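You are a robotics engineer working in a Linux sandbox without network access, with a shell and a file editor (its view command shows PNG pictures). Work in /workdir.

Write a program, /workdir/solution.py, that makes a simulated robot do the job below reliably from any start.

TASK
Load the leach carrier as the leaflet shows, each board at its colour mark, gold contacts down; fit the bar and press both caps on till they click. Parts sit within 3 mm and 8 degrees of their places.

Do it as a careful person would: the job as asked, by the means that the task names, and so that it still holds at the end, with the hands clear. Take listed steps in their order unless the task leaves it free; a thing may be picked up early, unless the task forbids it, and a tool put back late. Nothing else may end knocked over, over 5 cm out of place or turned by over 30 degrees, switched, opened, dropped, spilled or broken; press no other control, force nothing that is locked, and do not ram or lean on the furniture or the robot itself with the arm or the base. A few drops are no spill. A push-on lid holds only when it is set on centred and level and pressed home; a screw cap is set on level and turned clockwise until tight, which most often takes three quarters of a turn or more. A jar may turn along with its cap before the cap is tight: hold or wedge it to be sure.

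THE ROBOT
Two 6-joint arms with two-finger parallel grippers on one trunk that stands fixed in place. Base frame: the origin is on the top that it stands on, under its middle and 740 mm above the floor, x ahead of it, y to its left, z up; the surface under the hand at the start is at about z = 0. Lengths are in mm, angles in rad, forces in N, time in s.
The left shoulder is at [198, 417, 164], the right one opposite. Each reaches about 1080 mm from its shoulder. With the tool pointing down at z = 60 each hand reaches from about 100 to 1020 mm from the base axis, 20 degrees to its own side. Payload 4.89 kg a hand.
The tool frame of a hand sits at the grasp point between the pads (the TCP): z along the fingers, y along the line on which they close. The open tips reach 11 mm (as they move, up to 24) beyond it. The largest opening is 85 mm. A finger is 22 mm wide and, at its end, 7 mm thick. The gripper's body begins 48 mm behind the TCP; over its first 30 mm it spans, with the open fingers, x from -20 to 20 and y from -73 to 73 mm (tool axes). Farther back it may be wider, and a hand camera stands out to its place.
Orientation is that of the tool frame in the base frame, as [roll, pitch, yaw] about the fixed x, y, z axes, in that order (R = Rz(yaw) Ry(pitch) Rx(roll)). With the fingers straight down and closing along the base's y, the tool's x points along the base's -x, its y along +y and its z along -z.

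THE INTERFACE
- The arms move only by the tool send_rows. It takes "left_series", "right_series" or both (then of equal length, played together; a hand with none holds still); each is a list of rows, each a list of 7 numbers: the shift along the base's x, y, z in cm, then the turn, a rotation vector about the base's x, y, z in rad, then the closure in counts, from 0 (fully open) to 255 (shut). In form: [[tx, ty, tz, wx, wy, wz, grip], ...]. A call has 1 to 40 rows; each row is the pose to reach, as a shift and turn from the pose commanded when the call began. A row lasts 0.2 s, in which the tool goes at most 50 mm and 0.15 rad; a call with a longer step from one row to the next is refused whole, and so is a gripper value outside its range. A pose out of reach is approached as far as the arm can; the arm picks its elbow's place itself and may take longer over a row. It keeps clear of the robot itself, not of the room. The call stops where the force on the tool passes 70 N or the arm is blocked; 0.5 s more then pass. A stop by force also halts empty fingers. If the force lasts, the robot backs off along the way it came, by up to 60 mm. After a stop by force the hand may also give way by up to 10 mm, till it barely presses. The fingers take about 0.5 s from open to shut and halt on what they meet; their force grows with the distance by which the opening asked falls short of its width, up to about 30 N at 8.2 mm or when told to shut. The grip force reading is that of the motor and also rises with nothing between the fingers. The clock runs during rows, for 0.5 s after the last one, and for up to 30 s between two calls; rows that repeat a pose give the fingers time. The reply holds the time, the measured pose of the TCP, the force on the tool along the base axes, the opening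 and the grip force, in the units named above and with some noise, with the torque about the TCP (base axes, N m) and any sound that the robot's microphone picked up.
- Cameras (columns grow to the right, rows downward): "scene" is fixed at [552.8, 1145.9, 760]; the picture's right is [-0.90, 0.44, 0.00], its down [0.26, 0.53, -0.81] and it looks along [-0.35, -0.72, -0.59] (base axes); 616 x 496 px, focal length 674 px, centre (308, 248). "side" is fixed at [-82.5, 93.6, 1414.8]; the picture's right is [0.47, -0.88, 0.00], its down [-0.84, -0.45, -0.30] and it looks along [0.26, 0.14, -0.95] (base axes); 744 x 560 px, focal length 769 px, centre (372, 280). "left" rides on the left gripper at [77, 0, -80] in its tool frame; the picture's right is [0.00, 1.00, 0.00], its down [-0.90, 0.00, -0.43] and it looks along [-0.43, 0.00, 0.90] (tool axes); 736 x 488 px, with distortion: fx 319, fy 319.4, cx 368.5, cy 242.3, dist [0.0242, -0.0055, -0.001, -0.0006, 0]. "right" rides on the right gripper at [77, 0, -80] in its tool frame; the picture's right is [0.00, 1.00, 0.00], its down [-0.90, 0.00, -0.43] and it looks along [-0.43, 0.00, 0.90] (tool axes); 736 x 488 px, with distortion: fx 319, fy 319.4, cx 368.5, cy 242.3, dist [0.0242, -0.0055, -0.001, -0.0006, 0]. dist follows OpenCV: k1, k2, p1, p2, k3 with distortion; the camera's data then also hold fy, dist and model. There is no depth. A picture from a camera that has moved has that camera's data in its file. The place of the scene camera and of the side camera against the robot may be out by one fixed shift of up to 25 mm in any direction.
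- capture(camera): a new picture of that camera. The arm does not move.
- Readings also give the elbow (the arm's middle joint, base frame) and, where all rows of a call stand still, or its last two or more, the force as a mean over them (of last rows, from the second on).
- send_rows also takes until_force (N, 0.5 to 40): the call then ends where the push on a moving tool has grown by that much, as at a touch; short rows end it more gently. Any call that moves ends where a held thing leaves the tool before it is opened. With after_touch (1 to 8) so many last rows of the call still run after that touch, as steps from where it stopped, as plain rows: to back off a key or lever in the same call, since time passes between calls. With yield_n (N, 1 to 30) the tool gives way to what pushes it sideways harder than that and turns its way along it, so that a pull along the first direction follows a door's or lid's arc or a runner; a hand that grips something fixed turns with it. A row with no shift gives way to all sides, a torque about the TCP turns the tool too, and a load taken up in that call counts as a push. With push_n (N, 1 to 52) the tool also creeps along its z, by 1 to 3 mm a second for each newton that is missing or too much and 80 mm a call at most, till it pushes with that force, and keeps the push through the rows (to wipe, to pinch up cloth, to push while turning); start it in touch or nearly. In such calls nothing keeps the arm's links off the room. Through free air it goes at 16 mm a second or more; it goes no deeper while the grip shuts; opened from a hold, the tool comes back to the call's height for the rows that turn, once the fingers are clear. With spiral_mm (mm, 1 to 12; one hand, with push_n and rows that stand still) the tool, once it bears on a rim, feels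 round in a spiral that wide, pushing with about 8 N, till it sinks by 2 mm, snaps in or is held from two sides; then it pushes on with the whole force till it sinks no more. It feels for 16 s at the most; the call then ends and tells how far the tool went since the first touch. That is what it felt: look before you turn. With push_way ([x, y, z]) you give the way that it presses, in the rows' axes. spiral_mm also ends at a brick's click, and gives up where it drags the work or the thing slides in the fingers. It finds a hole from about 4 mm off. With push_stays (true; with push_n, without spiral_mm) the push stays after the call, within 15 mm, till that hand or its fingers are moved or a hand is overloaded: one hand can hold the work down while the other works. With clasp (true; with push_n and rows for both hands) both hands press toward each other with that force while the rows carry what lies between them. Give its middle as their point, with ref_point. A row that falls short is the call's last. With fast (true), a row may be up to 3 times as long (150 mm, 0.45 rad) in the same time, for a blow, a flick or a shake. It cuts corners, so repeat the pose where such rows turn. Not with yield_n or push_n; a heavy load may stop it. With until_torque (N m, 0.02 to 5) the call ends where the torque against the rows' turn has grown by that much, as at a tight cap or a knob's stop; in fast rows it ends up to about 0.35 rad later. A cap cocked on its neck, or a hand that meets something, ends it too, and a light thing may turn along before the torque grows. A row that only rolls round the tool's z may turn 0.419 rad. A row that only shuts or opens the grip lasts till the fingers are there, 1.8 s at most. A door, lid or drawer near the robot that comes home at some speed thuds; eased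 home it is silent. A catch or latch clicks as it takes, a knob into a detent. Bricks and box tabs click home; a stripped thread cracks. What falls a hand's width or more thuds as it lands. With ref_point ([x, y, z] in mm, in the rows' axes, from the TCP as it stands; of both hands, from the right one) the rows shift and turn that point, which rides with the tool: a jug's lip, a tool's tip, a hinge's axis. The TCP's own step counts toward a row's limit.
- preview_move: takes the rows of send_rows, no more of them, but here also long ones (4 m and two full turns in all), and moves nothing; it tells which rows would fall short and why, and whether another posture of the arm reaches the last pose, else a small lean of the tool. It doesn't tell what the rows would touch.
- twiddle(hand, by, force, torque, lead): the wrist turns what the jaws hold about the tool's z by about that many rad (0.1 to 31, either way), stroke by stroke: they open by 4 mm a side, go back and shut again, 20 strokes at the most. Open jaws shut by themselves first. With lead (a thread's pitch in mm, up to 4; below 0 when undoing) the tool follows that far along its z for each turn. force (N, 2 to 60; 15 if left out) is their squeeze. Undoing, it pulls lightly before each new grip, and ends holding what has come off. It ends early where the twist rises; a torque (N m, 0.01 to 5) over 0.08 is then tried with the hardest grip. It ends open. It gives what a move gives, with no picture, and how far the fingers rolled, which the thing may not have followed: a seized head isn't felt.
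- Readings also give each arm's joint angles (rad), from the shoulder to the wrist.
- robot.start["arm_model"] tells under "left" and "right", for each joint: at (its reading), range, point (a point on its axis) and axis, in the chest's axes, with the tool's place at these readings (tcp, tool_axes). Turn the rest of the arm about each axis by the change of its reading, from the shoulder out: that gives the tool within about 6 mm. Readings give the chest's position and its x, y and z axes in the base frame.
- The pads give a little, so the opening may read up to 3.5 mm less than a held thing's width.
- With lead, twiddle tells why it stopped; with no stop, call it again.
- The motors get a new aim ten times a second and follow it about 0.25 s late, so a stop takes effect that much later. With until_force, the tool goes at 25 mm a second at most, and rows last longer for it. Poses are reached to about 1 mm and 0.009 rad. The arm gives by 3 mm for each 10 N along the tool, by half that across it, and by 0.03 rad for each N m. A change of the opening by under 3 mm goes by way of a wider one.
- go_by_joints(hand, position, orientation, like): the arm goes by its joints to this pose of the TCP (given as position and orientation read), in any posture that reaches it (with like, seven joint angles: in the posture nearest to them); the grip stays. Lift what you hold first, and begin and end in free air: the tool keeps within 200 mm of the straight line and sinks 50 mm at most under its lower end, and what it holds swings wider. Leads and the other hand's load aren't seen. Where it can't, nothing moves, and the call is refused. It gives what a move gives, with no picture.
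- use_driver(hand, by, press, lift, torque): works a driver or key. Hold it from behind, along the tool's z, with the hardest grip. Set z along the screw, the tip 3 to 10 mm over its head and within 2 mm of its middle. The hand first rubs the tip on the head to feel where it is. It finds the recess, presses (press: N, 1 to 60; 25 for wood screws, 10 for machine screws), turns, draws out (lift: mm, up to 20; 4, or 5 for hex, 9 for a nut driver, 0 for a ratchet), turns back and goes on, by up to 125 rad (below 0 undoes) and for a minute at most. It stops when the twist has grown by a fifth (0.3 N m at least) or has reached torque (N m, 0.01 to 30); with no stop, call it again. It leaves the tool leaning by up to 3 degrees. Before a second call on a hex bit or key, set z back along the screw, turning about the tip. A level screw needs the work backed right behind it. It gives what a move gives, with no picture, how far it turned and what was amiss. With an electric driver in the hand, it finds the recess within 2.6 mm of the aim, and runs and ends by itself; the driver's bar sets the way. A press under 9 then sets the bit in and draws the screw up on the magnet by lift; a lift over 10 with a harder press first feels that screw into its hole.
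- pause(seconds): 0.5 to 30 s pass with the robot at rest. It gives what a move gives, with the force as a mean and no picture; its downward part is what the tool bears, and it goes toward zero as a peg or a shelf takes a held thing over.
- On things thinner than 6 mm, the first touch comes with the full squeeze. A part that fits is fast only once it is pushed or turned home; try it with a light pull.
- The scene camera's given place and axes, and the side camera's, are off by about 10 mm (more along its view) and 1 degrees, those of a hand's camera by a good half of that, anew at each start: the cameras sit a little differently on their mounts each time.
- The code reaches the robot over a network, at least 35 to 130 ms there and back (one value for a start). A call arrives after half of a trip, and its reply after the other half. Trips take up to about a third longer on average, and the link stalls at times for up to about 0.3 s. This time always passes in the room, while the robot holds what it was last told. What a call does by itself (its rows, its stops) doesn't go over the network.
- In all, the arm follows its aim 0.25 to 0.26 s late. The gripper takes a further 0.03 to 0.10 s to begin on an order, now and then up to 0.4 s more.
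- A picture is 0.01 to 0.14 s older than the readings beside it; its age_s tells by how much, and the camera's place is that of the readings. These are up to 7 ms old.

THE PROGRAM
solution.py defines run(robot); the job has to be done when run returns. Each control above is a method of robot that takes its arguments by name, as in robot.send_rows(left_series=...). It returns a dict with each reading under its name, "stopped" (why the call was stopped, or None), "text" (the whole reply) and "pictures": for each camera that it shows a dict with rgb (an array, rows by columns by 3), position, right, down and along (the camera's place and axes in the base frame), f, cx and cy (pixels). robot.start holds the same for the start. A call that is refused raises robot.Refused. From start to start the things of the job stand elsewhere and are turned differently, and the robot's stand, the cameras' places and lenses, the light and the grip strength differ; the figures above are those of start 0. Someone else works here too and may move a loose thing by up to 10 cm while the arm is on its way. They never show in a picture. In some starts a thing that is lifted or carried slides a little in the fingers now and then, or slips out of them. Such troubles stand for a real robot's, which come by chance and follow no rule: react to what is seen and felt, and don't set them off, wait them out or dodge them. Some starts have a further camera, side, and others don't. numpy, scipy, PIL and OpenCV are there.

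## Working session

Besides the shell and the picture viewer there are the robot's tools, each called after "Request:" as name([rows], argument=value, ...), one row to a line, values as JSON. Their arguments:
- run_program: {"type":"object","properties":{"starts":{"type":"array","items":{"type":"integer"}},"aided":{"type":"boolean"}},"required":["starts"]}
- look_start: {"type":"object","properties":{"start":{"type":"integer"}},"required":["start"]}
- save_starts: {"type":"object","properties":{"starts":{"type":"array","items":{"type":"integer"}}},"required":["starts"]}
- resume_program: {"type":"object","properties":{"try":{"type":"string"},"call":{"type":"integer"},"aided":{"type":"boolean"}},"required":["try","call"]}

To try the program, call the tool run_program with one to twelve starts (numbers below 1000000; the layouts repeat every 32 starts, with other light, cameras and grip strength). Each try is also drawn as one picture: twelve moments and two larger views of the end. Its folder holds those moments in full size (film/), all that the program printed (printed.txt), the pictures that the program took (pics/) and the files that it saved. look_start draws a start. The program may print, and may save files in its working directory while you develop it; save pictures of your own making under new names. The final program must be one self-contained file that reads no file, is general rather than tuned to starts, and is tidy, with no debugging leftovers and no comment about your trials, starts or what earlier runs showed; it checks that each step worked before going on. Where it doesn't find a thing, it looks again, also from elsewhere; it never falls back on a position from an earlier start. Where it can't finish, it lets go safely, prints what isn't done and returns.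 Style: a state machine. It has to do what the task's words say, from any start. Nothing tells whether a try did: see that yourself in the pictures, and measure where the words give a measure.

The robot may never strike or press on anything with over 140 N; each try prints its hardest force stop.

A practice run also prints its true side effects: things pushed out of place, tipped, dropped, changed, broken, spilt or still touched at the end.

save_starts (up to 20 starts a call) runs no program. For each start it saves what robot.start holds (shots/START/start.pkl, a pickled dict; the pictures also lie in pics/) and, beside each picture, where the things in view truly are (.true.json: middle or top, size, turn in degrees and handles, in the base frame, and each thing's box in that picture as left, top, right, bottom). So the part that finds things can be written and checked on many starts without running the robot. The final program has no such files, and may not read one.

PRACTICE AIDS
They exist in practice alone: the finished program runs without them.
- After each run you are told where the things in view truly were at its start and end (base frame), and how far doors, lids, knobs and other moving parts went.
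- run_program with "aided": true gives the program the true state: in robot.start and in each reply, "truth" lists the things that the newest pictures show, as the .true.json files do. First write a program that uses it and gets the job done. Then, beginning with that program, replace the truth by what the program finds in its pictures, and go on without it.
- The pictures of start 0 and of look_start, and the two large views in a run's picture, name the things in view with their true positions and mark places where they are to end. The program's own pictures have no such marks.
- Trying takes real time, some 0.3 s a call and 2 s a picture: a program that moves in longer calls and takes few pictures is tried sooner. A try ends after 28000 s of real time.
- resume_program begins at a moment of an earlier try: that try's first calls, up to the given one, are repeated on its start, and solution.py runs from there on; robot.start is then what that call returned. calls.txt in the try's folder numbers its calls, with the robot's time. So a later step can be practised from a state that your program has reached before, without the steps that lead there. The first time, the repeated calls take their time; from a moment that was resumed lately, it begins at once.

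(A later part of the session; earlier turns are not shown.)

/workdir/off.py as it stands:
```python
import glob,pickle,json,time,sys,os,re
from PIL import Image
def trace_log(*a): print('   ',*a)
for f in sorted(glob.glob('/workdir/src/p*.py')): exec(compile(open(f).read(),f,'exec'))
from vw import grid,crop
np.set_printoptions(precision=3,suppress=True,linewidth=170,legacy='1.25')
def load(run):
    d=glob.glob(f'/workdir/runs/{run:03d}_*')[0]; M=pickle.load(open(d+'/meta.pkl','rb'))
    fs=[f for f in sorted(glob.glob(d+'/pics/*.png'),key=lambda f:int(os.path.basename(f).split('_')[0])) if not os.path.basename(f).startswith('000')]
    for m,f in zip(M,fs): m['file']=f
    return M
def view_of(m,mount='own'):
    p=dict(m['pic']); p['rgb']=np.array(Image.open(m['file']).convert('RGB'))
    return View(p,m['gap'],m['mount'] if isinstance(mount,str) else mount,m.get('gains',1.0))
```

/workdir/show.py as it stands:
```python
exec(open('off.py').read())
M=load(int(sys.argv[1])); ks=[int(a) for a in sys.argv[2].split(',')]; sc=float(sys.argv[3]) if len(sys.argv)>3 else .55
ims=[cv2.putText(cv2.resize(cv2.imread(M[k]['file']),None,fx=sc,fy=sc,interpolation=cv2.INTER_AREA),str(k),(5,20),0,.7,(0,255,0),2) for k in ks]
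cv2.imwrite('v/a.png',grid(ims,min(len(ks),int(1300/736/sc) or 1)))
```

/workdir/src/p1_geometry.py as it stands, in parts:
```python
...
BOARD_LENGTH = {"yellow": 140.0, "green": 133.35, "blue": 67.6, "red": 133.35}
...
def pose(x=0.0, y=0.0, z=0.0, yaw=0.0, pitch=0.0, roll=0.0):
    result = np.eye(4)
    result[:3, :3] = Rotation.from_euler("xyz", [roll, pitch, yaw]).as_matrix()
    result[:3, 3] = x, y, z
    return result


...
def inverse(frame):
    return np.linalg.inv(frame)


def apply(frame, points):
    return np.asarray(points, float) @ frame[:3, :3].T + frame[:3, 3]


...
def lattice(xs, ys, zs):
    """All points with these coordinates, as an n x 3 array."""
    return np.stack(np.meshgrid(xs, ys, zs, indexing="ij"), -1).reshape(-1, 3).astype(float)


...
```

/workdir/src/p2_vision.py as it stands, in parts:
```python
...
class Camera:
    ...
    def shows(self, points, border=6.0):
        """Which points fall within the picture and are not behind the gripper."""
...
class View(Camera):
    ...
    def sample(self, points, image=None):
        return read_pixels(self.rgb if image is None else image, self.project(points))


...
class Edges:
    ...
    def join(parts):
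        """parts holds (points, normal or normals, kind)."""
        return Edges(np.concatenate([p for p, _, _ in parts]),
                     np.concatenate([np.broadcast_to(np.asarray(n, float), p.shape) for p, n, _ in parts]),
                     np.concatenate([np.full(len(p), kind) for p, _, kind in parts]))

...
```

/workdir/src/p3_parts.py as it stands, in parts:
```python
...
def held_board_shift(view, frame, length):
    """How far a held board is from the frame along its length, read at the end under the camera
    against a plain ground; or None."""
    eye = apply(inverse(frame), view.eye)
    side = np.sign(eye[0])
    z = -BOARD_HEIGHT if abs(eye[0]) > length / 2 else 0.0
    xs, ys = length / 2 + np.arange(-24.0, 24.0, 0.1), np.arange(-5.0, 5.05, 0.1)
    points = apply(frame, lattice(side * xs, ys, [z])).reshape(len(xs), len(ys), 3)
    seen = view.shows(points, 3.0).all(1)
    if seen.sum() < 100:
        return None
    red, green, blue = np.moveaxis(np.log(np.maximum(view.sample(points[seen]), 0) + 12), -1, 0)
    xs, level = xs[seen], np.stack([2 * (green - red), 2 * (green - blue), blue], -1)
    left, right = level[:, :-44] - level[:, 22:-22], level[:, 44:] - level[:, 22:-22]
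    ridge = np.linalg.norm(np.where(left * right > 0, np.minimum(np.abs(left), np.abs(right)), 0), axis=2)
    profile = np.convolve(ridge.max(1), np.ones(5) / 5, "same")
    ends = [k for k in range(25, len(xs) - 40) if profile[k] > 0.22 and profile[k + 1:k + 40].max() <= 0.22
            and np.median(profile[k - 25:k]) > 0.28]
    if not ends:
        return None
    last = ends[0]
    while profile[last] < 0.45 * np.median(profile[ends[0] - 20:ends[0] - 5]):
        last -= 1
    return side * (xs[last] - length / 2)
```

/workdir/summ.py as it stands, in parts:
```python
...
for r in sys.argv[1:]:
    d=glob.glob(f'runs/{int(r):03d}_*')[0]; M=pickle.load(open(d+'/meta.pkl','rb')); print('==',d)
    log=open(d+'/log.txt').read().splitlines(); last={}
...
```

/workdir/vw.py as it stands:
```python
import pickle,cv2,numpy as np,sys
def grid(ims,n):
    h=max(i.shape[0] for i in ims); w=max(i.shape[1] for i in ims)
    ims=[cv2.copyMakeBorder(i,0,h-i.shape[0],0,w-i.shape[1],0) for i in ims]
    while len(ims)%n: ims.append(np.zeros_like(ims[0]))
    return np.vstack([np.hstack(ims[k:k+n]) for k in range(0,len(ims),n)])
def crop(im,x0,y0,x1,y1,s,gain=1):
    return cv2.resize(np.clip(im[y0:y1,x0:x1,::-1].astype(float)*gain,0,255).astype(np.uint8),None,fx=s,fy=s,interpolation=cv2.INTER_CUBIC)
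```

```bash
cd /workdir && sed -i 's|def load(run):|def rundir(run):\n    run=str(run).split(":"); return glob.glob(f"/workdir/runs/{int(run[0]):03d}_start{run[1] if len(run)>1 else chr(42)}")[0]\ndef load(run):|; s|d=glob.glob(f./workdir/runs/{run:03d}_\*.)\[0\]; M|d=rundir(run); M|' off.py && sed -i 's|load(int(sys.argv\[1\]))|load(sys.argv[1])|' show.py && sed -i "s|d=glob.glob(f'runs/{int(r):03d}_\*')\[0\]; M=pickle.load(open(d+'/meta.pkl','rb'))|d=rundir(r); M=load(r)|" summ.py && python3 summ.py 17:1 17:2 17:3; for s in 2 3; do grep -B16 Traceback runs/017_start$s/log.txt | cut -c1-260; done
```

```text
== /workdir/runs/017_start1

 89.8 l yellow -> 40.0 0.0 held 15 [-2. -1. 27.] t 0 sh 0.899 2 [ 0.04 -0.05 0.21] H -0.22 
 121.1 l yellow -> -40.0 0.0 held 18 [-1.  1. 29.] t 0 sh -1.89 1 [-0.02 -0.61 0.6 ] H -0.33 
 150.7 l green -> -80.0 0.0 held 21 [-0.  0. 26.] t 0 sh -1.59 1 [-0.18 -0.13 0.1 ] H -0.22 
 175.1 l green -> -60.0 0.0 held 24 [-1.  1. 27.] t 0 sh -1.19 3 [0.25 0.01 0.4 ] H -0.2 
 201.6 l green -> -100.0 0.0 held 27 [-35.   1.  27.] t 0 sh -5.89 1 [-0.18 -0.57 -0.1 ] H 0.1 
 226.8 l blue -> -20.0 35.9 held 30 [-0. -0. 26.] t 0 sh -0.49 1 [-0.02 0.18 0.4 ] H -0.15 
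 251.9 l blue -> 0.0 35.9 held 33 [-2.  0. 27.] t 0 sh -1.59 2 [-0.25 -0.19 0.28] H -0.58 
 277.6 l blue -> -20.0 -35.9 held 36 [-2.  1. 26.] t 0 sh -0.49 3 [-0.16 -0.02 -0.19] H -0.42 
 304.2 l blue -> 20.0 35.9 held 39 [-5.  0. 28.] t 0 sh -3.99 3 [-0.06 0.32 0.69] H -0.2 
 331.8 l blue -> 0.0 -35.9 held 42 [ 0.  1. 27.] t 0 sh -0.79 3 [-0.3 -0.1 0.2] H -0.02 
 358.9 l blue -> 20.0 -35.9 held 45 [-1.  0. 29.] t 0 sh -3.99 2 [-0.14 0.05 -0.4 ] H -0.24 
 385.7 l red -> 60.0 0.0 held 48 [-0.  0. 28.] t 0 sh -0.69 2 [-0.29 0.06 -0.5 ] H -0.03 
 413.4 l red -> 80.0 0.0 held 51 [ 0. -0. 28.] t 0 sh -1.59 1 [0.19 0.22 0.1 ] H -0.23 
 440.1 l red -> 100.0 0.0 held 54 [-34.   1.  27.] t 0 sh -3.89 5 [ 0.04 0.15 -0.16] H -0.13 
== /workdir/runs/017_start2

 91.7 l yellow -> 40.0 0.0 held 15 [-1.  0. 28.] t 0 sh 1.899 1 [-0.31 0.1 -0.2 ] H -0.02 
 122.7 l yellow -> -40.0 0.0 held 18 [-1.  1. 27.] t 0 sh 3.700 1 [0.24 0.2 0.39] H 4.66 
 151.9 l green -> -80.0 0.0 held 21 [11.  0. 27.] t 0 sh 1.600 1 [-0.28 0.37 -0.23] H 4.36 
 176.4 l green -> -60.0 0.0 held 24 [-1.  0. 28.] t 0 sh None 1 [ 0.17 -0.63 -0.2 ] H -0.22 
 200.6 l green -> -100.0 0.0 held 27 [-35.   1.  27.] t 0 sh -4.39 1 [-0.32 -0.32 0.88] H -0.21 
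 227.4 l blue -> -20.0 35.9 held 30 [-1.  1. 28.] t 0 sh None 2 [ 0.17 -0.72 -0.3 ] H -0.02 
 257.8 r blue -> -20.0 -35.9 
  !!     raise Dropped("a part slipped out of the fingers")

  !! <run_path>.Dropped: a part slipped out of the fingers

== /workdir/runs/017_start3

 89.0 l yellow -> 40.0 0.0 held 15 [11. -0. 27.] t 0 sh 0.699 1 [ 0.22 0.21 -0.78] H -0.22 
 119.2 l yellow -> -40.0 0.0 held 18 [ 0.  0. 27.] t 0 sh -0.99 
  !!     raise Dropped("a part slipped out of the fingers")

  !! <run_path>.Dropped: a part slipped out of the fingers

  253.6 #188 PIC 31 left ['check_board', 'run']
  253.6 == CHOOSE_BOARD after call 188
  257.8 #190  mv l 16 [149.1, 180.2, 640.5] F [-0.2, -0.2, -1.0] [0.01, -0.01, -0.02] gap 0.0   
  257.8 PLAN right blue [275. 391.] -> -20.0 -35.9 cost 0.4 grasp [-0. -0. 12.] 0.0
  257.8 == PICK_BOARD after call 192
  263.1 #194  mv r 22 [283.2, 288.9, 146.4] F [0.8, 0.3, -0.6] [0.01, -0.05, -0.03] gap 85.1   
  264.8 #195  mv r 5 [275.3, 390.7, 110.1] F [0.5, 0.1, 0.6] [0.0, 0.04, 0.02] gap 85.1   
  266.5 #196  mv r 3 [275.4, 390.6, 110.2] F [-0.2, 0.1, 0.3] [-0.05, 0.01, 0.0] gap 7.7   
  266.5 #197 PIC 32 right ['pick_board', 'run']
  266.5 top edge 0.8333333333333334 [-0.4 -1.2]
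  266.5 top end 5.25 True
  267.8 #198  mv r 3 [279.2, 391.7, 67.4] F [0.4, 0.2, -0.7] [0.01, -0.03, 0.03] gap 7.7   
  267.8 settled 1 [0.64 0.58 0.4 ] [ 1.6  3.  -3.5]
  270.2 #199  mv r 9 [279.6, 391.9, 49.4] F [-0.6, -0.5, -0.5] [0.02, 0.0, 0.02] gap 7.7 {'until_force': 6.0}  
  271.6 #200  mv r 3 [279.6, 391.8, 49.5] F [-0.6, -1.0, 0.0] [0.0, 0.02, 0.04] gap 1.9   
  272.8 #201  mv r 3 [279.6, 392.5, 114.9] F [0.9, 0.5, 0.4] [0.03, 0.02, 0.01] gap 0.1   
  272.8 Traceback (most recent call last):
  127.2 #82 PIC 17 left ['pick_board', 'run']
  127.2 top edge 0.7619047619047619 [ 1.8 -0.2]
  127.2 top end 0.0 True
  128.5 #83  mv l 3 [332.5, -109.0, 67.7] F [-0.5, 0.5, 0.0] [0.0, 0.04, 0.02] gap 7.7   
  129.4 #84  mv l 2 [334.0, -108.6, 66.8] F [0.2, 0.3, 0.0] [-0.03, 0.01, 0.02] gap 7.7   
  129.4 settled 2 [ 0.54 -0.27 -0.2 ] [-1.6  3.  -2. ]
  131.8 #85  mv l 9 [334.7, -108.5, 50.2] F [0.0, -0.3, 0.4] [0.01, -0.01, -0.03] gap 7.7 {'until_force': 6.0}  
  133.2 #86  mv l 3 [334.8, -108.3, 50.0] F [-1.0, 0.7, 0.0] [0.04, 0.0, 0.02] gap 1.9   
  134.4 #87  mv l 3 [335.0, -107.7, 115.3] F [0.1, 1.1, 0.3] [-0.03, 0.01, 0.02] gap 1.9   
  134.4 == INSERT_BOARD after call 87
  136.8 #89  mv l 9 [314.6, 148.0, 104.8] F [-0.4, 0.0, -0.2] [-0.02, -0.02, 0.02] gap 1.9   
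  136.8 #90 PIC 18 left ['insert_board', 'run']
  136.8 fit [319.6  119.25] -79.25 [('rail', 75, 1.0), ('end', 47, 1.0), ('slot', 268, 0.94)]
  136.8 end shift -0.9999999999996732
  138.1 #91  mv l 2 [312.8, 158.0, 99.1] F [-0.1, -0.1, 0.0] [-0.02, -0.01, 0.02] gap 1.9   
  140.5 #92  mv l 9 [312.6, 159.0, 64.6] F [-0.5, 0.6, -0.1] [-0.01, -0.03, 0.0] gap 0.0 {'until_force': 3.0}  
  140.5 Traceback (most recent call last):
```

```bash
cd /workdir && cat > t2.py <<'E'
exec(open('off.py').read())
ims=[]
for r,ks in (('17:2',[15,18,21,24,27,30]),('17:3',[15,18])):
  M=load(r)
  for k in ks:
    im=np.array(Image.open(M[k]['file']).convert('RGB'))
    ims.append(cv2.putText(crop(im,328,40,408,330,1.8),str(k),(2,15),0,.6,(0,255,0),2))
cv2.imwrite('v/a.png',grid(ims,8))
E
python3 t2.py; awk '$1>122 && $1<176' runs/017_start2/log.txt | cut -c1-150 | grep -v preview
```

```text
  122.7 #74  mv l 3 [316.7, 92.4, 114.4] F [1.1, -0.2, -0.6] [-0.01, 0.03, -0.01] gap 0.0   
  122.7 #75 PIC 16 left ['check_board', 'run']
  122.7 == CHOOSE_BOARD after call 75
  122.7 PLAN left yellow [ 425. -115.] -> -40.0 0.0 cost 0.1 grasp [ 0.  0. 12.] -0.0
  122.7 == PICK_BOARD after call 77
  128.0 #79  mv l 22 [409.0, -83.2, 115.3] F [0.7, 0.2, 0.4] [0.08, 0.01, -0.03] gap 0.0   
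  129.8 #80  mv l 6 [425.2, -114.8, 109.8] F [-0.6, 0.0, 0.3] [0.03, 0.05, 0.01] gap 0.0   
  131.2 #81  mv l 3 [425.2, -114.8, 109.8] F [0.7, 0.5, 0.0] [0.04, 0.01, 0.0] gap 7.9   
  131.2 #82 PIC 17 left ['pick_board', 'run']
  131.2 top edge 1.0 [0.  0.4]
  131.2 top end 1.0 True
  132.5 #83  mv l 3 [424.5, -114.8, 67.8] F [0.0, -0.2, -0.9] [0.03, 0.02, 0.01] gap 7.9   
  132.5 settled 1 [0.05 0.18 0.8 ] [ 3.6 -4.   2.9]
  134.9 #84  mv l 9 [425.0, -115.2, 49.3] F [0.6, -0.3, -0.2] [0.02, -0.01, 0.0] gap 7.9 {'until_force': 6.0}  
  136.3 #85  mv l 3 [425.0, -115.2, 49.3] F [0.1, 0.6, 0.0] [0.01, -0.01, 0.01] gap 1.9   
  137.4 #86  mv l 3 [425.1, -114.8, 115.4] F [0.2, 0.5, 1.0] [0.01, 0.04, -0.01] gap 1.9   
  137.4 == INSERT_BOARD after call 86
  140.1 #88  mv l 10 [317.3, 159.0, 104.3] F [-0.8, -0.3, 0.1] [0.02, -0.07, -0.02] gap 1.9   
  140.1 #89 PIC 18 left ['insert_board', 'run']
  140.1 fit [316.77 128.92] -89.79 [('rail', 113, 1.0), ('end', 45, 1.0), ('slot', 283, 0.91)]
  140.1 end shift 3.7000000000003865
  141.3 #90  mv l 2 [320.1, 169.1, 99.7] F [-0.2, 0.1, -0.6] [-0.01, -0.02, 0.0] gap 1.9   
  143.8 #91  mv l 10 [321.1, 168.7, 62.7] F [-0.1, 0.5, 0.0] [0.0, -0.04, 0.02] gap 1.9 {'until_force': 3.0}  
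  144.8 #92  mv l 2 [321.0, 169.2, 60.2] F [0.2, 0.6, -0.6] [0.0, 0.0, -0.01] gap 1.9   
  144.8 settled 1 [0.24 0.2  0.39] [1.6 2.  2.1]
  146.0 #93  mv l 3 [321.0, 169.1, 60.2] F [0.1, -0.8, -0.5] [0.01, 0.01, 0.02] gap 6.5   
  146.0 == CHECK_BOARD after call 93
  147.2 #94  mv l 3 [316.3, 166.1, 74.2] F [0.5, 0.3, -0.4] [0.0, 0.01, -0.01] gap 6.5   
  148.5 #95  mv l 3 [316.3, 166.1, 74.2] F [-0.2, 0.2, -0.3] [0.0, -0.01, -0.04] gap 0.2   
  150.8 #96  mv l 11 [316.0, 166.0, 66.7] F [-0.3, -0.2, 1.6] [0.03, -0.04, 0.01] gap 0.2 {'until_force': 3.0} stopped in row 8 (left hand): the force
  150.8 HEIGHT 0.0 4.66
  151.9 #97  mv l 3 [315.9, 165.8, 115.1] F [-0.1, -0.4, 0.1] [-0.01, 0.0, 0.0] gap 0.2   
  151.9 #98 PIC 19 left ['check_board', 'run']
  151.9 == CHOOSE_BOARD after call 98
  151.9 PLAN left green [309. 415.] -> -80.0 0.0 cost 0.3 grasp [-12.   0.  12.] -0.0
  151.9 == PICK_BOARD after call 100
  154.6 #102  mv l 8 [321.6, 415.5, 110.0] F [0.4, -0.5, 0.5] [0.02, 0.02, 0.04] gap 0.2   
  156.0 #103  mv l 3 [321.6, 415.5, 110.0] F [-0.9, -0.5, -1.2] [0.01, 0.0, 0.0] gap 8.1   
  156.0 #104 PIC 20 left ['pick_board', 'run']
  156.0 top edge 1.0 [-0.2 -0.2]
  156.0 top end -4.5 True
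  157.3 #105  mv l 3 [325.4, 415.9, 66.8] F [0.0, -0.8, 0.2] [0.0, 0.01, 0.0] gap 8.1   
  157.3 settled 1 [-0.37 -0.36 -0.2 ] [ 1.6 -2.   1.8]
  159.7 #106  mv l 9 [325.6, 416.1, 49.3] F [-0.5, 0.1, 0.3] [-0.01, 0.0, 0.0] gap 8.1 {'until_force': 6.0}  
  161.1 #107  mv l 3 [325.6, 416.1, 49.3] F [0.4, -0.9, 0.8] [0.0, -0.02, -0.02] gap 2.1   
  162.3 #108  mv l 3 [324.7, 416.4, 115.1] F [0.3, -0.3, -0.9] [-0.02, 0.01, 0.01] gap 2.1   
  162.3 == INSERT_BOARD after call 108
  164.5 #110  mv l 8 [328.5, 199.1, 104.2] F [-0.1, 0.2, 0.3] [-0.01, 0.03, 0.0] gap 2.1   
  164.5 #111 PIC 21 left ['insert_board', 'run']
  164.5 fit [316.91 129.26] -89.8 [('rail', 101, 1.0), ('end', 28, 1.0), ('slot', 244, 0.86)]
  164.5 end shift 1.6000000000003638
  165.7 #112  mv l 2 [330.6, 209.6, 99.5] F [0.1, 0.2, 0.1] [-0.02, 0.01, -0.01] gap 2.1   
  168.2 #113  mv l 10 [331.0, 209.5, 63.8] F [0.6, -0.1, 0.7] [-0.02, -0.01, -0.03] gap 2.1 {'until_force': 3.0}  
  169.2 #114  mv l 2 [330.1, 209.7, 57.0] F [0.5, 0.3, 0.3] [0.02, 0.0, 0.0] gap 2.1   
  169.2 settled 1 [-0.28  0.37 -0.23] [ 1.6 -7.   2.9]
  170.4 #115  mv l 3 [330.1, 209.7, 57.0] F [-0.3, 0.1, -0.8] [-0.01, 0.0, 0.0] gap 5.9   
  170.4 == CHECK_BOARD after call 115
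  171.6 #116  mv l 3 [328.6, 206.4, 74.6] F [-0.6, -0.3, -0.1] [0.02, -0.02, -0.01] gap 5.9   
  172.9 #117  mv l 3 [328.5, 205.6, 74.6] F [0.7, 0.0, -0.7] [0.02, 0.01, 0.01] gap 0.0   
  175.2 #118  mv l 12 [328.3, 206.1, 66.4] F [-1.1, 0.2, 1.4] [0.0, -0.01, 0.0] gap 0.0 {'until_force': 3.0} stopped in row 8 (left hand): the force o
  175.2 HEIGHT 0.0 4.36
```

View /workdir/v/a.png

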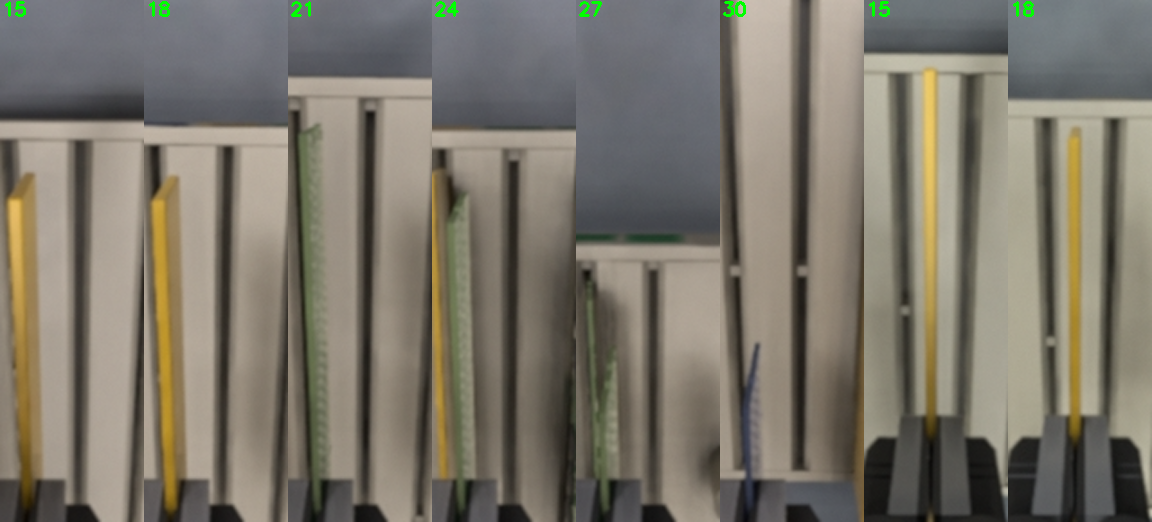

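```bash
cd /workdir && python3 - <<'E'
p='src/p3_parts.py'; s=open(p).read()
a=s.index('    xs, ys = length / 2 + np.arange(-24.0, 24.0, 0.1)')
s=s[:a]+'''    xs, ys = length / 2 + np.arange(-24.0, 24.0, 0.1), np.arange(-7.0, 7.1, 0.2)
    points = apply(frame, lattice(side * xs, ys, [z])).reshape(len(xs), len(ys), 3)
    seen = view.shows(points, 3.0).all(1)
    if seen.sum() < 100:
        return None
    xs, hues = xs[seen], np.diff(np.log(np.maximum(view.sample(points[seen]), 0) + 12), axis=2)
    contrast = np.linalg.norm(hues - np.median(hues, 1, keepdims=True), axis=2)
    profile = np.convolve(contrast[:, np.abs(ys) < 2.0].max(1), np.ones(5) / 5, "same")
    ends = [k for k in range(25, len(xs) - 40) if profile[k] > 0.1 and profile[k + 1:k + 40].max() <= 0.1
            and np.median(profile[k - 25:k]) > 0.12]
    if not ends:
        return None
    last = ends[0]
    while profile[last] < 0.5 * np.median(profile[ends[0] - 20:ends[0] - 5]):
        last -= 1
    trace_log("profile", " ".join("%2d" % (100 * p) for p in profile[max(last - 48, 0):last + 40:4]))  #DBG
    return side * (xs[last] - length / 2)
'''
open(p,'w').write(s)
E
cat > t3.py <<'E'
exec(open('off.py').read())
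import builtins
out=[]
def trace_log(*a): out.append(a[1])
for r in sys.argv[1:]:
  M=load(r)
  for m in M:
    if m['by'][1]!='insert_board': continue
    v=view_of(m); q=max((q for q in m['truth'] if 'carrier' not in q['name']),key=lambda q:q['centre'][2])
    L=BOARD_LENGTH[q['name'].split()[0]]
    loc=apply(inverse(v.tool),q['centre'])
    frame=v.tool@pose(loc[0],0,loc[2]-15,0,0,np.pi); out.clear()
    s=held_board_shift(v,frame,L)
    print(r,m['k'],q['name'][0],None if s is None else round(s,1),*out)
E
python3 t3.py 17:1 17:2 17:3
```

```text
17:1 15 y -0.2 62 61 66 76 72 55 46 45 43 41 39 35 21  5  1  0  1  1  1  0  0  0
17:1 18 y -0.8 79 78 77 80 74 58 47 45 44 43 40 35 22  7  1  1  0  0  1  1  0  0
17:1 21 g -0.9 27 28 27 25 25 24 21 24 23 21 24 25 11  2  1  1  0  0  1  0  1  1
17:1 24 g -0.3 22 22 22 21 21 22 22 22 24 20 19 18 11  4  1  1  1  1  1  0  1  1
17:1 27 g -0.3 18 19 19 22 23 22 20 21 21 21 20 18 12  4  1  1  1  1  2  2  1  1
17:1 30 b -0.4 18 19 18 17 17 16 15 15 16 16 15 14 10  6  4  2  0  0  1  1  0  1
17:1 33 b -2.4 22 22 21 21 21 20 19 17 16 15 13 12 10  6  4  3  1  0  1  1  1  0
17:1 36 b -0.4 19 17 18 17 17 17 16 15 14 14 14 13 10  5  3  2  1  1  1  0  0  1
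17:1 39 b -0.7 18 19 19 18 18 18 17 17 17 17 17 14 10  6  4  2  1  1  1  1  1  1
17:1 42 b -0.4 20 20 19 17 18 19 19 17 17 16 15 13 10  7  3  1  1  1  1  1  1  1
17:1 45 b -0.7 18 19 19 20 21 21 20 20 20 20 18 15 10  6  4  2  1  1  1  1  1  1
17:1 48 r -0.5 26 26 25 26 25 25 22 20 23 20 19 21 13  4  1  1  1  1  0  0  0  0
17:1 51 r -0.2 24 23 23 26 25 24 20 19 22 18 20 21 10  2  0  1  1  1  1  1  1  0
17:1 54 r -0.1 18 16 17 20 22 21 21 22 21 21 21 19 12  4  1  1  1  1  1  1  1  1
17:2 15 y -0.2 63 59 49 45 43 44 43 40 38 38 37 31 19  7  1  1  1  1  1  1  1  1
17:2 18 y -0.3 61 57 51 47 46 45 44 44 43 42 40 34 21  8  2  1  1  1  1  1  1  1
17:2 21 g -0.1 20 20 20 20 20 20 20 20 19 16 16 15 10  4  1  1  1  1  1  1  1  2
17:2 24 g 1.3 16 21 20 18 14 13 15 17 18 18 17 13 10  9  8  5  3  2  1  1  1  1
17:2 27 g 0.7 16 16 17 18 18 18 17 17 17 16 15 14 10  5  2  2  2  2  2  1  1  2
17:2 30 b -0.3 22 22 20 19 20 19 18 18 16 16 15 13 10  6  3  2  1  1  1  1  1  1
17:3 15 y -0.2 53 53 53 53 53 54 55 54 54 55 55 53 33  9  1  1  0  1  1  1  1  1
17:3 18 y 0.2 76 76 75 76 77 75 69 56 43 34 30 25 16  7  2  0  0  1  1  0  0  0
```

```bash
cd /workdir && python3 - <<'E'
p='src/p3_parts.py'; s=open(p).read()
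a=s.index('    xs, hues = xs[seen]')
s=s[:a]+'''    xs, rgb = xs[seen], view.sample(points[seen])
    ground = np.median(rgb, 1, keepdims=True) + 12
    change = (rgb + 12 - ground) / ground
    contrast = np.linalg.norm(np.dstack([2 * np.diff(change, axis=2), change[..., 2]]), axis=2)
    profile = np.convolve(contrast[:, np.abs(ys) < 1.5].max(1), np.ones(5) / 5, "same")
    ends = [k for k in range(25, len(xs) - 40) if profile[k] > 0.2 and profile[k + 1:k + 40].max() <= 0.2
            and np.median(profile[k - 25:k]) > 0.26]
    if not ends:
        return None
    half = 0.5 * np.median(profile[ends[0] - 20:ends[0] - 5])
    last = ends[0] - 20 + np.flatnonzero(profile[ends[0] - 20:ends[0] + 8] > half)[-1]
    trace_log("profile", " ".join("%2d" % (100 * p) for p in profile[max(last - 48, 0):last + 40:4]))  #DBG
    return side * (xs[last] - length / 2)
'''
open(p,'w').write(s)
E
python3 t3.py 17:1 17:2 17:3
```

```text
17:1 15 y -0.2 77 80 87 100 98 82 72 74 69 66 63 60 40 11  4  3  4  5  4  4  3  3
17:1 18 y -0.8 106 102 102 108 104 82 71 70 68 66 65 60 39 16  4  2  2  2  2  1  1  1
17:1 21 g -0.9 49 52 56 56 55 52 48 54 54 50 57 61 37  6  2  3  2  2  2  2  2  1
17:1 24 g 1.9 66 54 64 62 53 63 59 53 49 40 37 29 21 16 13  9  9  7  6  5  4  3
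17:1 27 g 13.9 42 39 38 37 39 39 39 39 37 35 31 27 19 16 14 11  9  9  7  5  4  4
17:1 30 b 0.1 48 48 49 49 49 49 48 48 49 49 51 48 29 11  8  5  5  5  5  5  5  5
17:1 33 b -1.8 43 40 36 37 41 44 44 44 45 44 44 41 25 15 12 11 10  9  9  9  8  9
17:1 36 b 0.2 51 51 51 51 51 51 51 51 51 51 52 49 32  9  5  5  4  3  4  6  6  5
17:1 39 b -0.3 42 42 41 42 42 41 42 41 42 43 44 40 23 12 10 10 10 11 11 10  9 10
17:1 42 b -0.2 44 44 44 44 44 45 45 45 45 44 45 43 26 12 11 12 11 10 11 12 11 12
17:1 45 b -0.4 42 42 41 42 44 45 44 45 44 44 44 41 25 11  9  8  9  9  7  7  7  7
17:1 48 r -0.3 45 46 47 52 53 50 41 45 47 38 45 45 22 11 10  9  8  7  7  5  5  5
17:1 51 r -0.1 42 44 47 55 55 53 43 46 48 36 48 50 23  9  7  7  7  6  5  5  6  5
17:1 54 r 0.0 38 34 39 47 50 49 49 50 49 48 49 46 28 14 10  9  7  7  8  8  7  6
17:2 15 y -0.2 70 70 64 60 58 58 58 56 52 52 54 49 32 10  7  8  8  8  8  8  8  8
17:2 18 y None
17:2 21 g 0.3 23 20 22 25 24 21 18 19 25 30 27 28 15 11 13 13 13 14 14 14 15 15
17:2 24 g 3.7 69 67 56 50 46 39 33 31 29 26 22 18 16 14 13 12 12 13 14 15 15 14
17:2 27 g None
17:2 30 b 0.2 41 40 40 41 42 42 42 40 41 42 41 35 20  8  6  6  6  6  7  7  6  5
17:3 15 y -0.1 68 68 71 73 75 78 78 80 81 76 99 93 50 11  1  1  1  3  5  4  5  4
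17:3 18 y 0.3 102 103 100 102 104 100 91 76 61 52 48 41 26 10  3  3  3  4  2  1  1  1
```

```bash
cd /workdir && python3 - <<'E'
p='src/p3_parts.py'; s=open(p).read()
a=s.index('    xs, rgb = xs[seen]'); b=s.index('    ends = [k for k')
s=s[:a]+'''    xs, rgb = xs[seen], view.sample(points[seen]) + 12
    changes = [rgb[:, 18:-18] / flank - 1 for flank in (rgb[:, :-36], rgb[:, 36:])]
    left, right = (np.dstack([2 * np.diff(change, axis=2), change[..., 2]]) for change in changes)
    ridge = np.linalg.norm(np.where(left * right > 0, np.minimum(np.abs(left), np.abs(right)), 0), axis=2)
    profile = np.convolve(ridge.max(1), np.ones(5) / 5, "same")
'''+s[b:]
s=s.replace('np.arange(-7.0, 7.1, 0.2)','np.arange(-5.0, 5.1, 0.2)')
s=s.replace('''profile[k] > 0.2 and profile[k + 1:k + 40].max() <= 0.2
            and np.median(profile[k - 25:k]) > 0.26]''','''profile[k] > 0.16 and profile[k + 1:k + 40].max() <= 0.16
            and np.median(profile[k - 25:k]) > 0.2]''')
open(p,'w').write(s)
E
python3 t3.py 17:1 17:2 17:3 12
```

```text
17:1 15 y -0.1 112 113 116 112 98 83 77 76 74 72 69 63 39 10  4  4  4  4  4  3  2  2
17:1 18 y -0.7 122 121 121 121 107 88 78 76 75 73 71 62 39 12  2  2  1  1  1  1  1  2
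17:1 21 g -0.9 42 44 48 51 51 47 42 47 46 42 49 53 28  4  2  2  1  1  1  2  1  1
17:1 24 g 2.7 37 35 33 30 26 24 25 24 25 26 21 15 12  9  8  6  4  4  3  3  3  5
17:1 27 g -0.2 32 32 31 29 27 26 25 26 27 26 24 20 14  5  1  0  1  1  1  1  1  1
17:1 30 b 0.1 48 48 49 49 49 49 48 48 49 49 51 48 28 11  7  5  5  6  6  6  6  5
17:1 33 b -1.8 44 40 36 36 41 44 44 45 46 45 45 42 24 10 10  9  8  8  6  5  5  6
17:1 36 b 0.3 51 51 51 51 51 50 51 51 51 51 52 47 25  5  3  3  3  3  4  5  5  4
17:1 39 b -0.4 38 38 38 37 39 39 40 40 40 41 43 41 26  8  6  6  5  5  6  6  5  6
17:1 42 b -0.2 42 43 43 43 43 43 43 42 42 41 42 41 24 10 11 11 11 10 10 11 10 10
17:1 45 b -0.4 40 41 40 41 41 42 41 41 42 41 40 38 23 10  6  6  7  7  6  5  5  6
17:1 48 r -0.4 46 44 43 47 47 46 39 38 42 35 38 43 24 10 10  9  8  7  7  5  5  5
17:1 51 r -0.2 41 40 39 46 47 46 38 35 42 31 34 40 19  4  1  1  1  1  1  1  1  1
17:1 54 r 0.0 33 30 33 41 44 44 45 46 45 44 44 40 23  5  2  1  2  3  3  2  1  1
17:2 15 y -0.1 75 67 63 61 58 56 54 51 50 49 46 39 26 10  3  2  2  1  1  1  1  1
17:2 18 y -0.2 62 60 59 61 63 63 62 61 60 60 56 48 32 14  3  1  2  2  2  3  3  2
17:2 21 g 0.1 24 23 24 24 25 24 22 22 23 25 24 20 12  5  2  2  1  1  1  1  1  2
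17:2 24 g 0.2 24 26 27 26 28 40 49 52 50 44 37 32 22  9  2  2  3  3  3  3  3  2
17:2 27 g None
17:2 30 b -0.1 25 25 24 24 24 22 21 20 19 18 16 14 10  8  7  6  6  5  6  7  7  7
17:3 15 y -0.2 101 100 99 100 99 99 99 99 100 104 115 105 62 18  2  2  1  2  4  4  5  5
17:3 18 y 0.3 119 120 118 119 121 118 106 88 73 62 56 49 32 13  3  2  3  4  2  1  1  2
12 15 y -0.4 117 117 117 113 103 83 73 72 72 72 70 63 38 11  4  3  4  4  4  4  3  4
12 19 y -0.2 125 122 118 110 95 82 74 71 72 72 70 61 37 11  2  1  1  1  2  3  3  1
12 23 g 0.2 54 56 59 60 60 57 52 55 53 49 56 54 29  6  3  2  3  3  2  2  2  2
12 27 g None
12 31 g 0.2 27 26 24 25 25 25 26 27 26 24 22 20 14  4  1  2  2  4  5  3  3  1
12 35 b None
12 39 b -1.6 41 39 33 30 35 42 44 44 43 44 45 43 25 12 13 11  8  7  8  9  9  8
12 43 b 0.2 52 52 52 52 52 52 52 52 52 51 54 50 27  7  3  3  4  5  5  6  6  5
12 47 b -0.5 39 39 39 38 38 39 40 40 40 39 40 36 21 12 10 10 11 12 11 10 10 10
12 51 b 0.0 41 42 42 42 42 43 43 42 43 43 46 43 22  6  6  8  9  8  9  9  9 10
12 55 b -0.3 41 41 41 41 39 39 40 40 40 39 40 37 21 10 12 11 10  9  9 10 10  9
12 59 r -0.4 43 41 39 43 43 38 30 30 32 27 25 26 17  6  3  2  1  1  1  1  1  1
12 63 r 0.1 43 41 41 50 52 50 38 41 47 40 48 48 23  9  8  8  8  9  9  7  5  5
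12 67 r -0.1 32 32 36 44 47 47 47 47 48 47 47 45 29 13 11 11 10 11 11 12 11 11
```

```bash
cd /workdir && cat > t2.py <<'E'
exec(open('off.py').read())
ims=[]
for r,ks in (('17:1',[24,33]),('17:2',[24,27,30]),('12',[27,35,39])):
  M=load(r)
  for k in ks:
    m=M[k]
    v=view_of(m); q=max((q for q in m['truth'] if 'carrier' not in q['name']),key=lambda q:q['centre'][2])
    L=BOARD_LENGTH[q['name'].split()[0]]
    loc=apply(inverse(v.tool),q['centre'])
    frame=v.tool@pose(loc[0],0,loc[2]-15,0,0,np.pi)
    xs,ys=L/2+np.arange(24,-24,-.1),np.arange(-8,8,.1)
    im=v.sample(apply(frame,lattice(xs,ys,[-30])).reshape(len(xs),len(ys),3))
    im=np.clip(im[:,:,::-1]*1.2,0,255).astype(np.uint8).copy(); im[240,::4]=(0,0,255)
    ims.append(cv2.putText(im,f'{r} {k}',(2,15),0,.6,(0,255,0),2))
cv2.imwrite('v/a.png',grid(ims,8))
E
python3 t2.py
```

```text
(no output)
```

View /workdir/v/a.png

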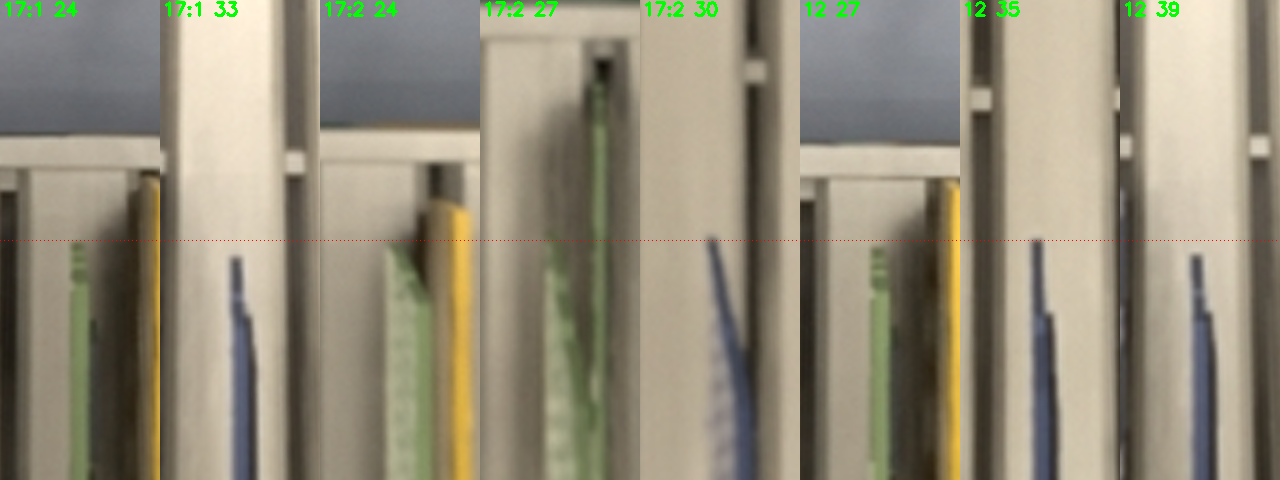

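```bash
cd /workdir && cat > t2.py <<'E'
exec(open('off.py').read())
M=load('17:1')
print([(m['k'],m['by'][1:3]) for m in M[:15]])
ims=[]
for k in (11,13,32,33,35,36):
    im=np.array(Image.open(M[k]['file']).convert('RGB'))
    ims.append(cv2.putText(crop(im,218,80,518,330,1.4,1.5),str(k),(2,15),0,.6,(0,255,0),2))
cv2.imwrite('v/a.png',grid(ims,3))
for k in (30,33,36,39,42,45):
    m=M[k]; v=view_of(m); q=max((q for q in m['truth'] if 'carrier' not in q['name']),key=lambda q:q['centre'][2]); print(k,q,v.tool[:3,3])
E
python3 t2.py
```

```text
[(0, ['views', 'overviews']), (1, ['views', 'calibrate']), (2, ['views', 'calibrate']), (3, ['views', 'calibrate']), (4, ['views', 'calibrate']), (5, ['views', 'calibrate']), (6, ['views', 'calibrate']), (7, ['views', 'calibrate']), (8, ['views', 'calibrate']), (9, ['views', 'overviews']), (10, ['views', '<genexpr>']), (11, ['views', 'add_rack']), (12, ['views', '<genexpr>']), (13, ['views', 'add_rack']), (14, ['pick_board', 'run'])]
30 {'name': 'blue laptop board', 'centre': [365.0, 143.0, 77.0], 'size': [68.0, 2.0, 30.0], 'yaw': 1.0, 'tilt': 0, 'foot_top_z': [61.0, 92.0]} [364.721 143.33  103.411]
33 {'name': 'blue laptop board', 'centre': [365.0, 142.0, 77.0], 'size': [68.0, 2.0, 30.0], 'yaw': 1.0, 'tilt': 0, 'foot_top_z': [62.0, 93.0]} [368.281 142.001 104.367]
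36 {'name': 'blue laptop board', 'centre': [292.0, 144.0, 77.0], 'size': [68.0, 2.0, 30.0], 'yaw': 1.0, 'tilt': 0, 'foot_top_z': [62.0, 92.0]} [290.478 143.437 103.477]
39 {'name': 'blue laptop board', 'centre': [368.0, 125.0, 76.0], 'size': [68.0, 2.0, 30.0], 'yaw': 1.0, 'tilt': 0, 'foot_top_z': [61.0, 91.0]} [363.522 124.553 103.727]
42 {'name': 'blue laptop board', 'centre': [292.0, 143.0, 78.0], 'size': [68.0, 2.0, 30.0], 'yaw': 1.0, 'tilt': 0, 'foot_top_z': [63.0, 93.0]} [292.31  142.364 105.409]
45 {'name': 'blue laptop board', 'centre': [297.0, 124.0, 81.0], 'size': [68.0, 2.0, 30.0], 'yaw': 1.0, 'tilt': 0, 'foot_top_z': [66.0, 96.0]} [295.724 123.432 110.048]
```

View /workdir/v/a.png

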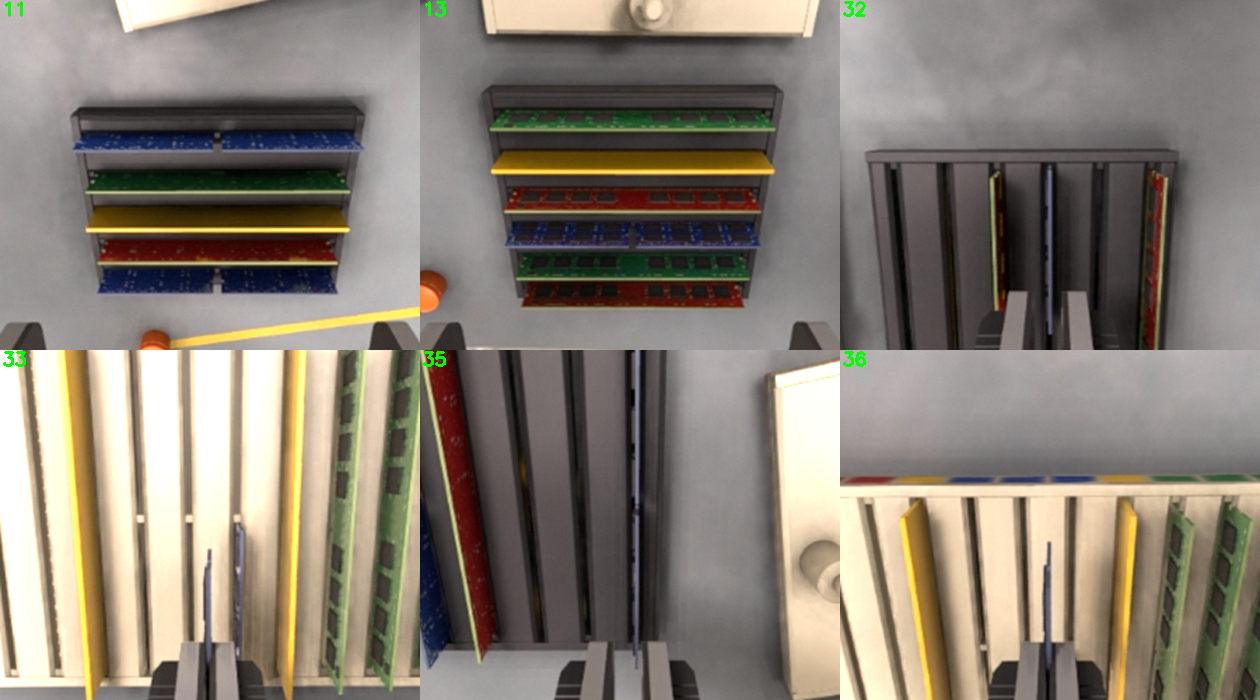

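```bash
cd /workdir && grep -B2 -A4 -E "PIC (33|45) " runs/017_start1/log.txt | cut -c1-170; python3 - <<'E'
exec(open('off.py').read())
M=load('17:1')
for k in (30,33,36,45): print(k,M[k]['pic'].get('age_s'),view_of(M[k]).tool[:3,3])
E
```

```text
  262.2 == INSERT_BOARD after call 202
  264.4 #204  mv l 8 [367.9, 142.6, 103.9] F [0.2, 0.3, 0.0] [0.0, -0.01, 0.03] gap 2.3   
  264.4 #205 PIC 33 left ['insert_board', 'run']
  264.4 fit [327.8  132.85] -89.26 [('rail', 108, 1.0), ('end', 56, 1.0), ('slot', 230, 0.91)]
  264.4 end shift -1.5999999999996817
  265.7 #206  mv l 2 [367.8, 134.9, 99.4] F [0.4, -0.3, -0.4] [0.01, 0.02, -0.02] gap 2.3   
  268.1 #207  mv l 9 [368.1, 133.8, 65.1] F [0.4, 0.1, -0.5] [-0.01, -0.03, 0.02] gap 2.3 {'until_force': 3.0}  
--
  370.1 == INSERT_BOARD after call 299
  372.5 #301  mv l 9 [295.7, 123.9, 109.6] F [-0.1, 0.4, -0.2] [-0.02, -0.01, 0.0] gap 1.9   
  372.5 #302 PIC 45 left ['insert_board', 'run']
  372.5 fit [327.74 133.02] -89.24 [('rail', 69, 1.0), ('end', 35, 1.0), ('slot', 131, 0.79)]
  372.5 end shift -3.999999999999716
  373.8 #303  mv l 2 [289.1, 111.9, 101.3] F [0.6, 0.1, 0.1] [-0.03, -0.02, 0.01] gap 1.9   
  376.1 #304  mv l 9 [289.2, 112.3, 62.7] F [0.2, -0.1, 0.0] [-0.03, -0.02, 0.01] gap 1.9 {'until_force': 3.0}  
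30 0.099 [364.721 143.33  103.411]
33 0.105 [368.281 142.001 104.367]
36 0.101 [290.478 143.437 103.477]
45 0.073 [295.724 123.432 110.048]
```

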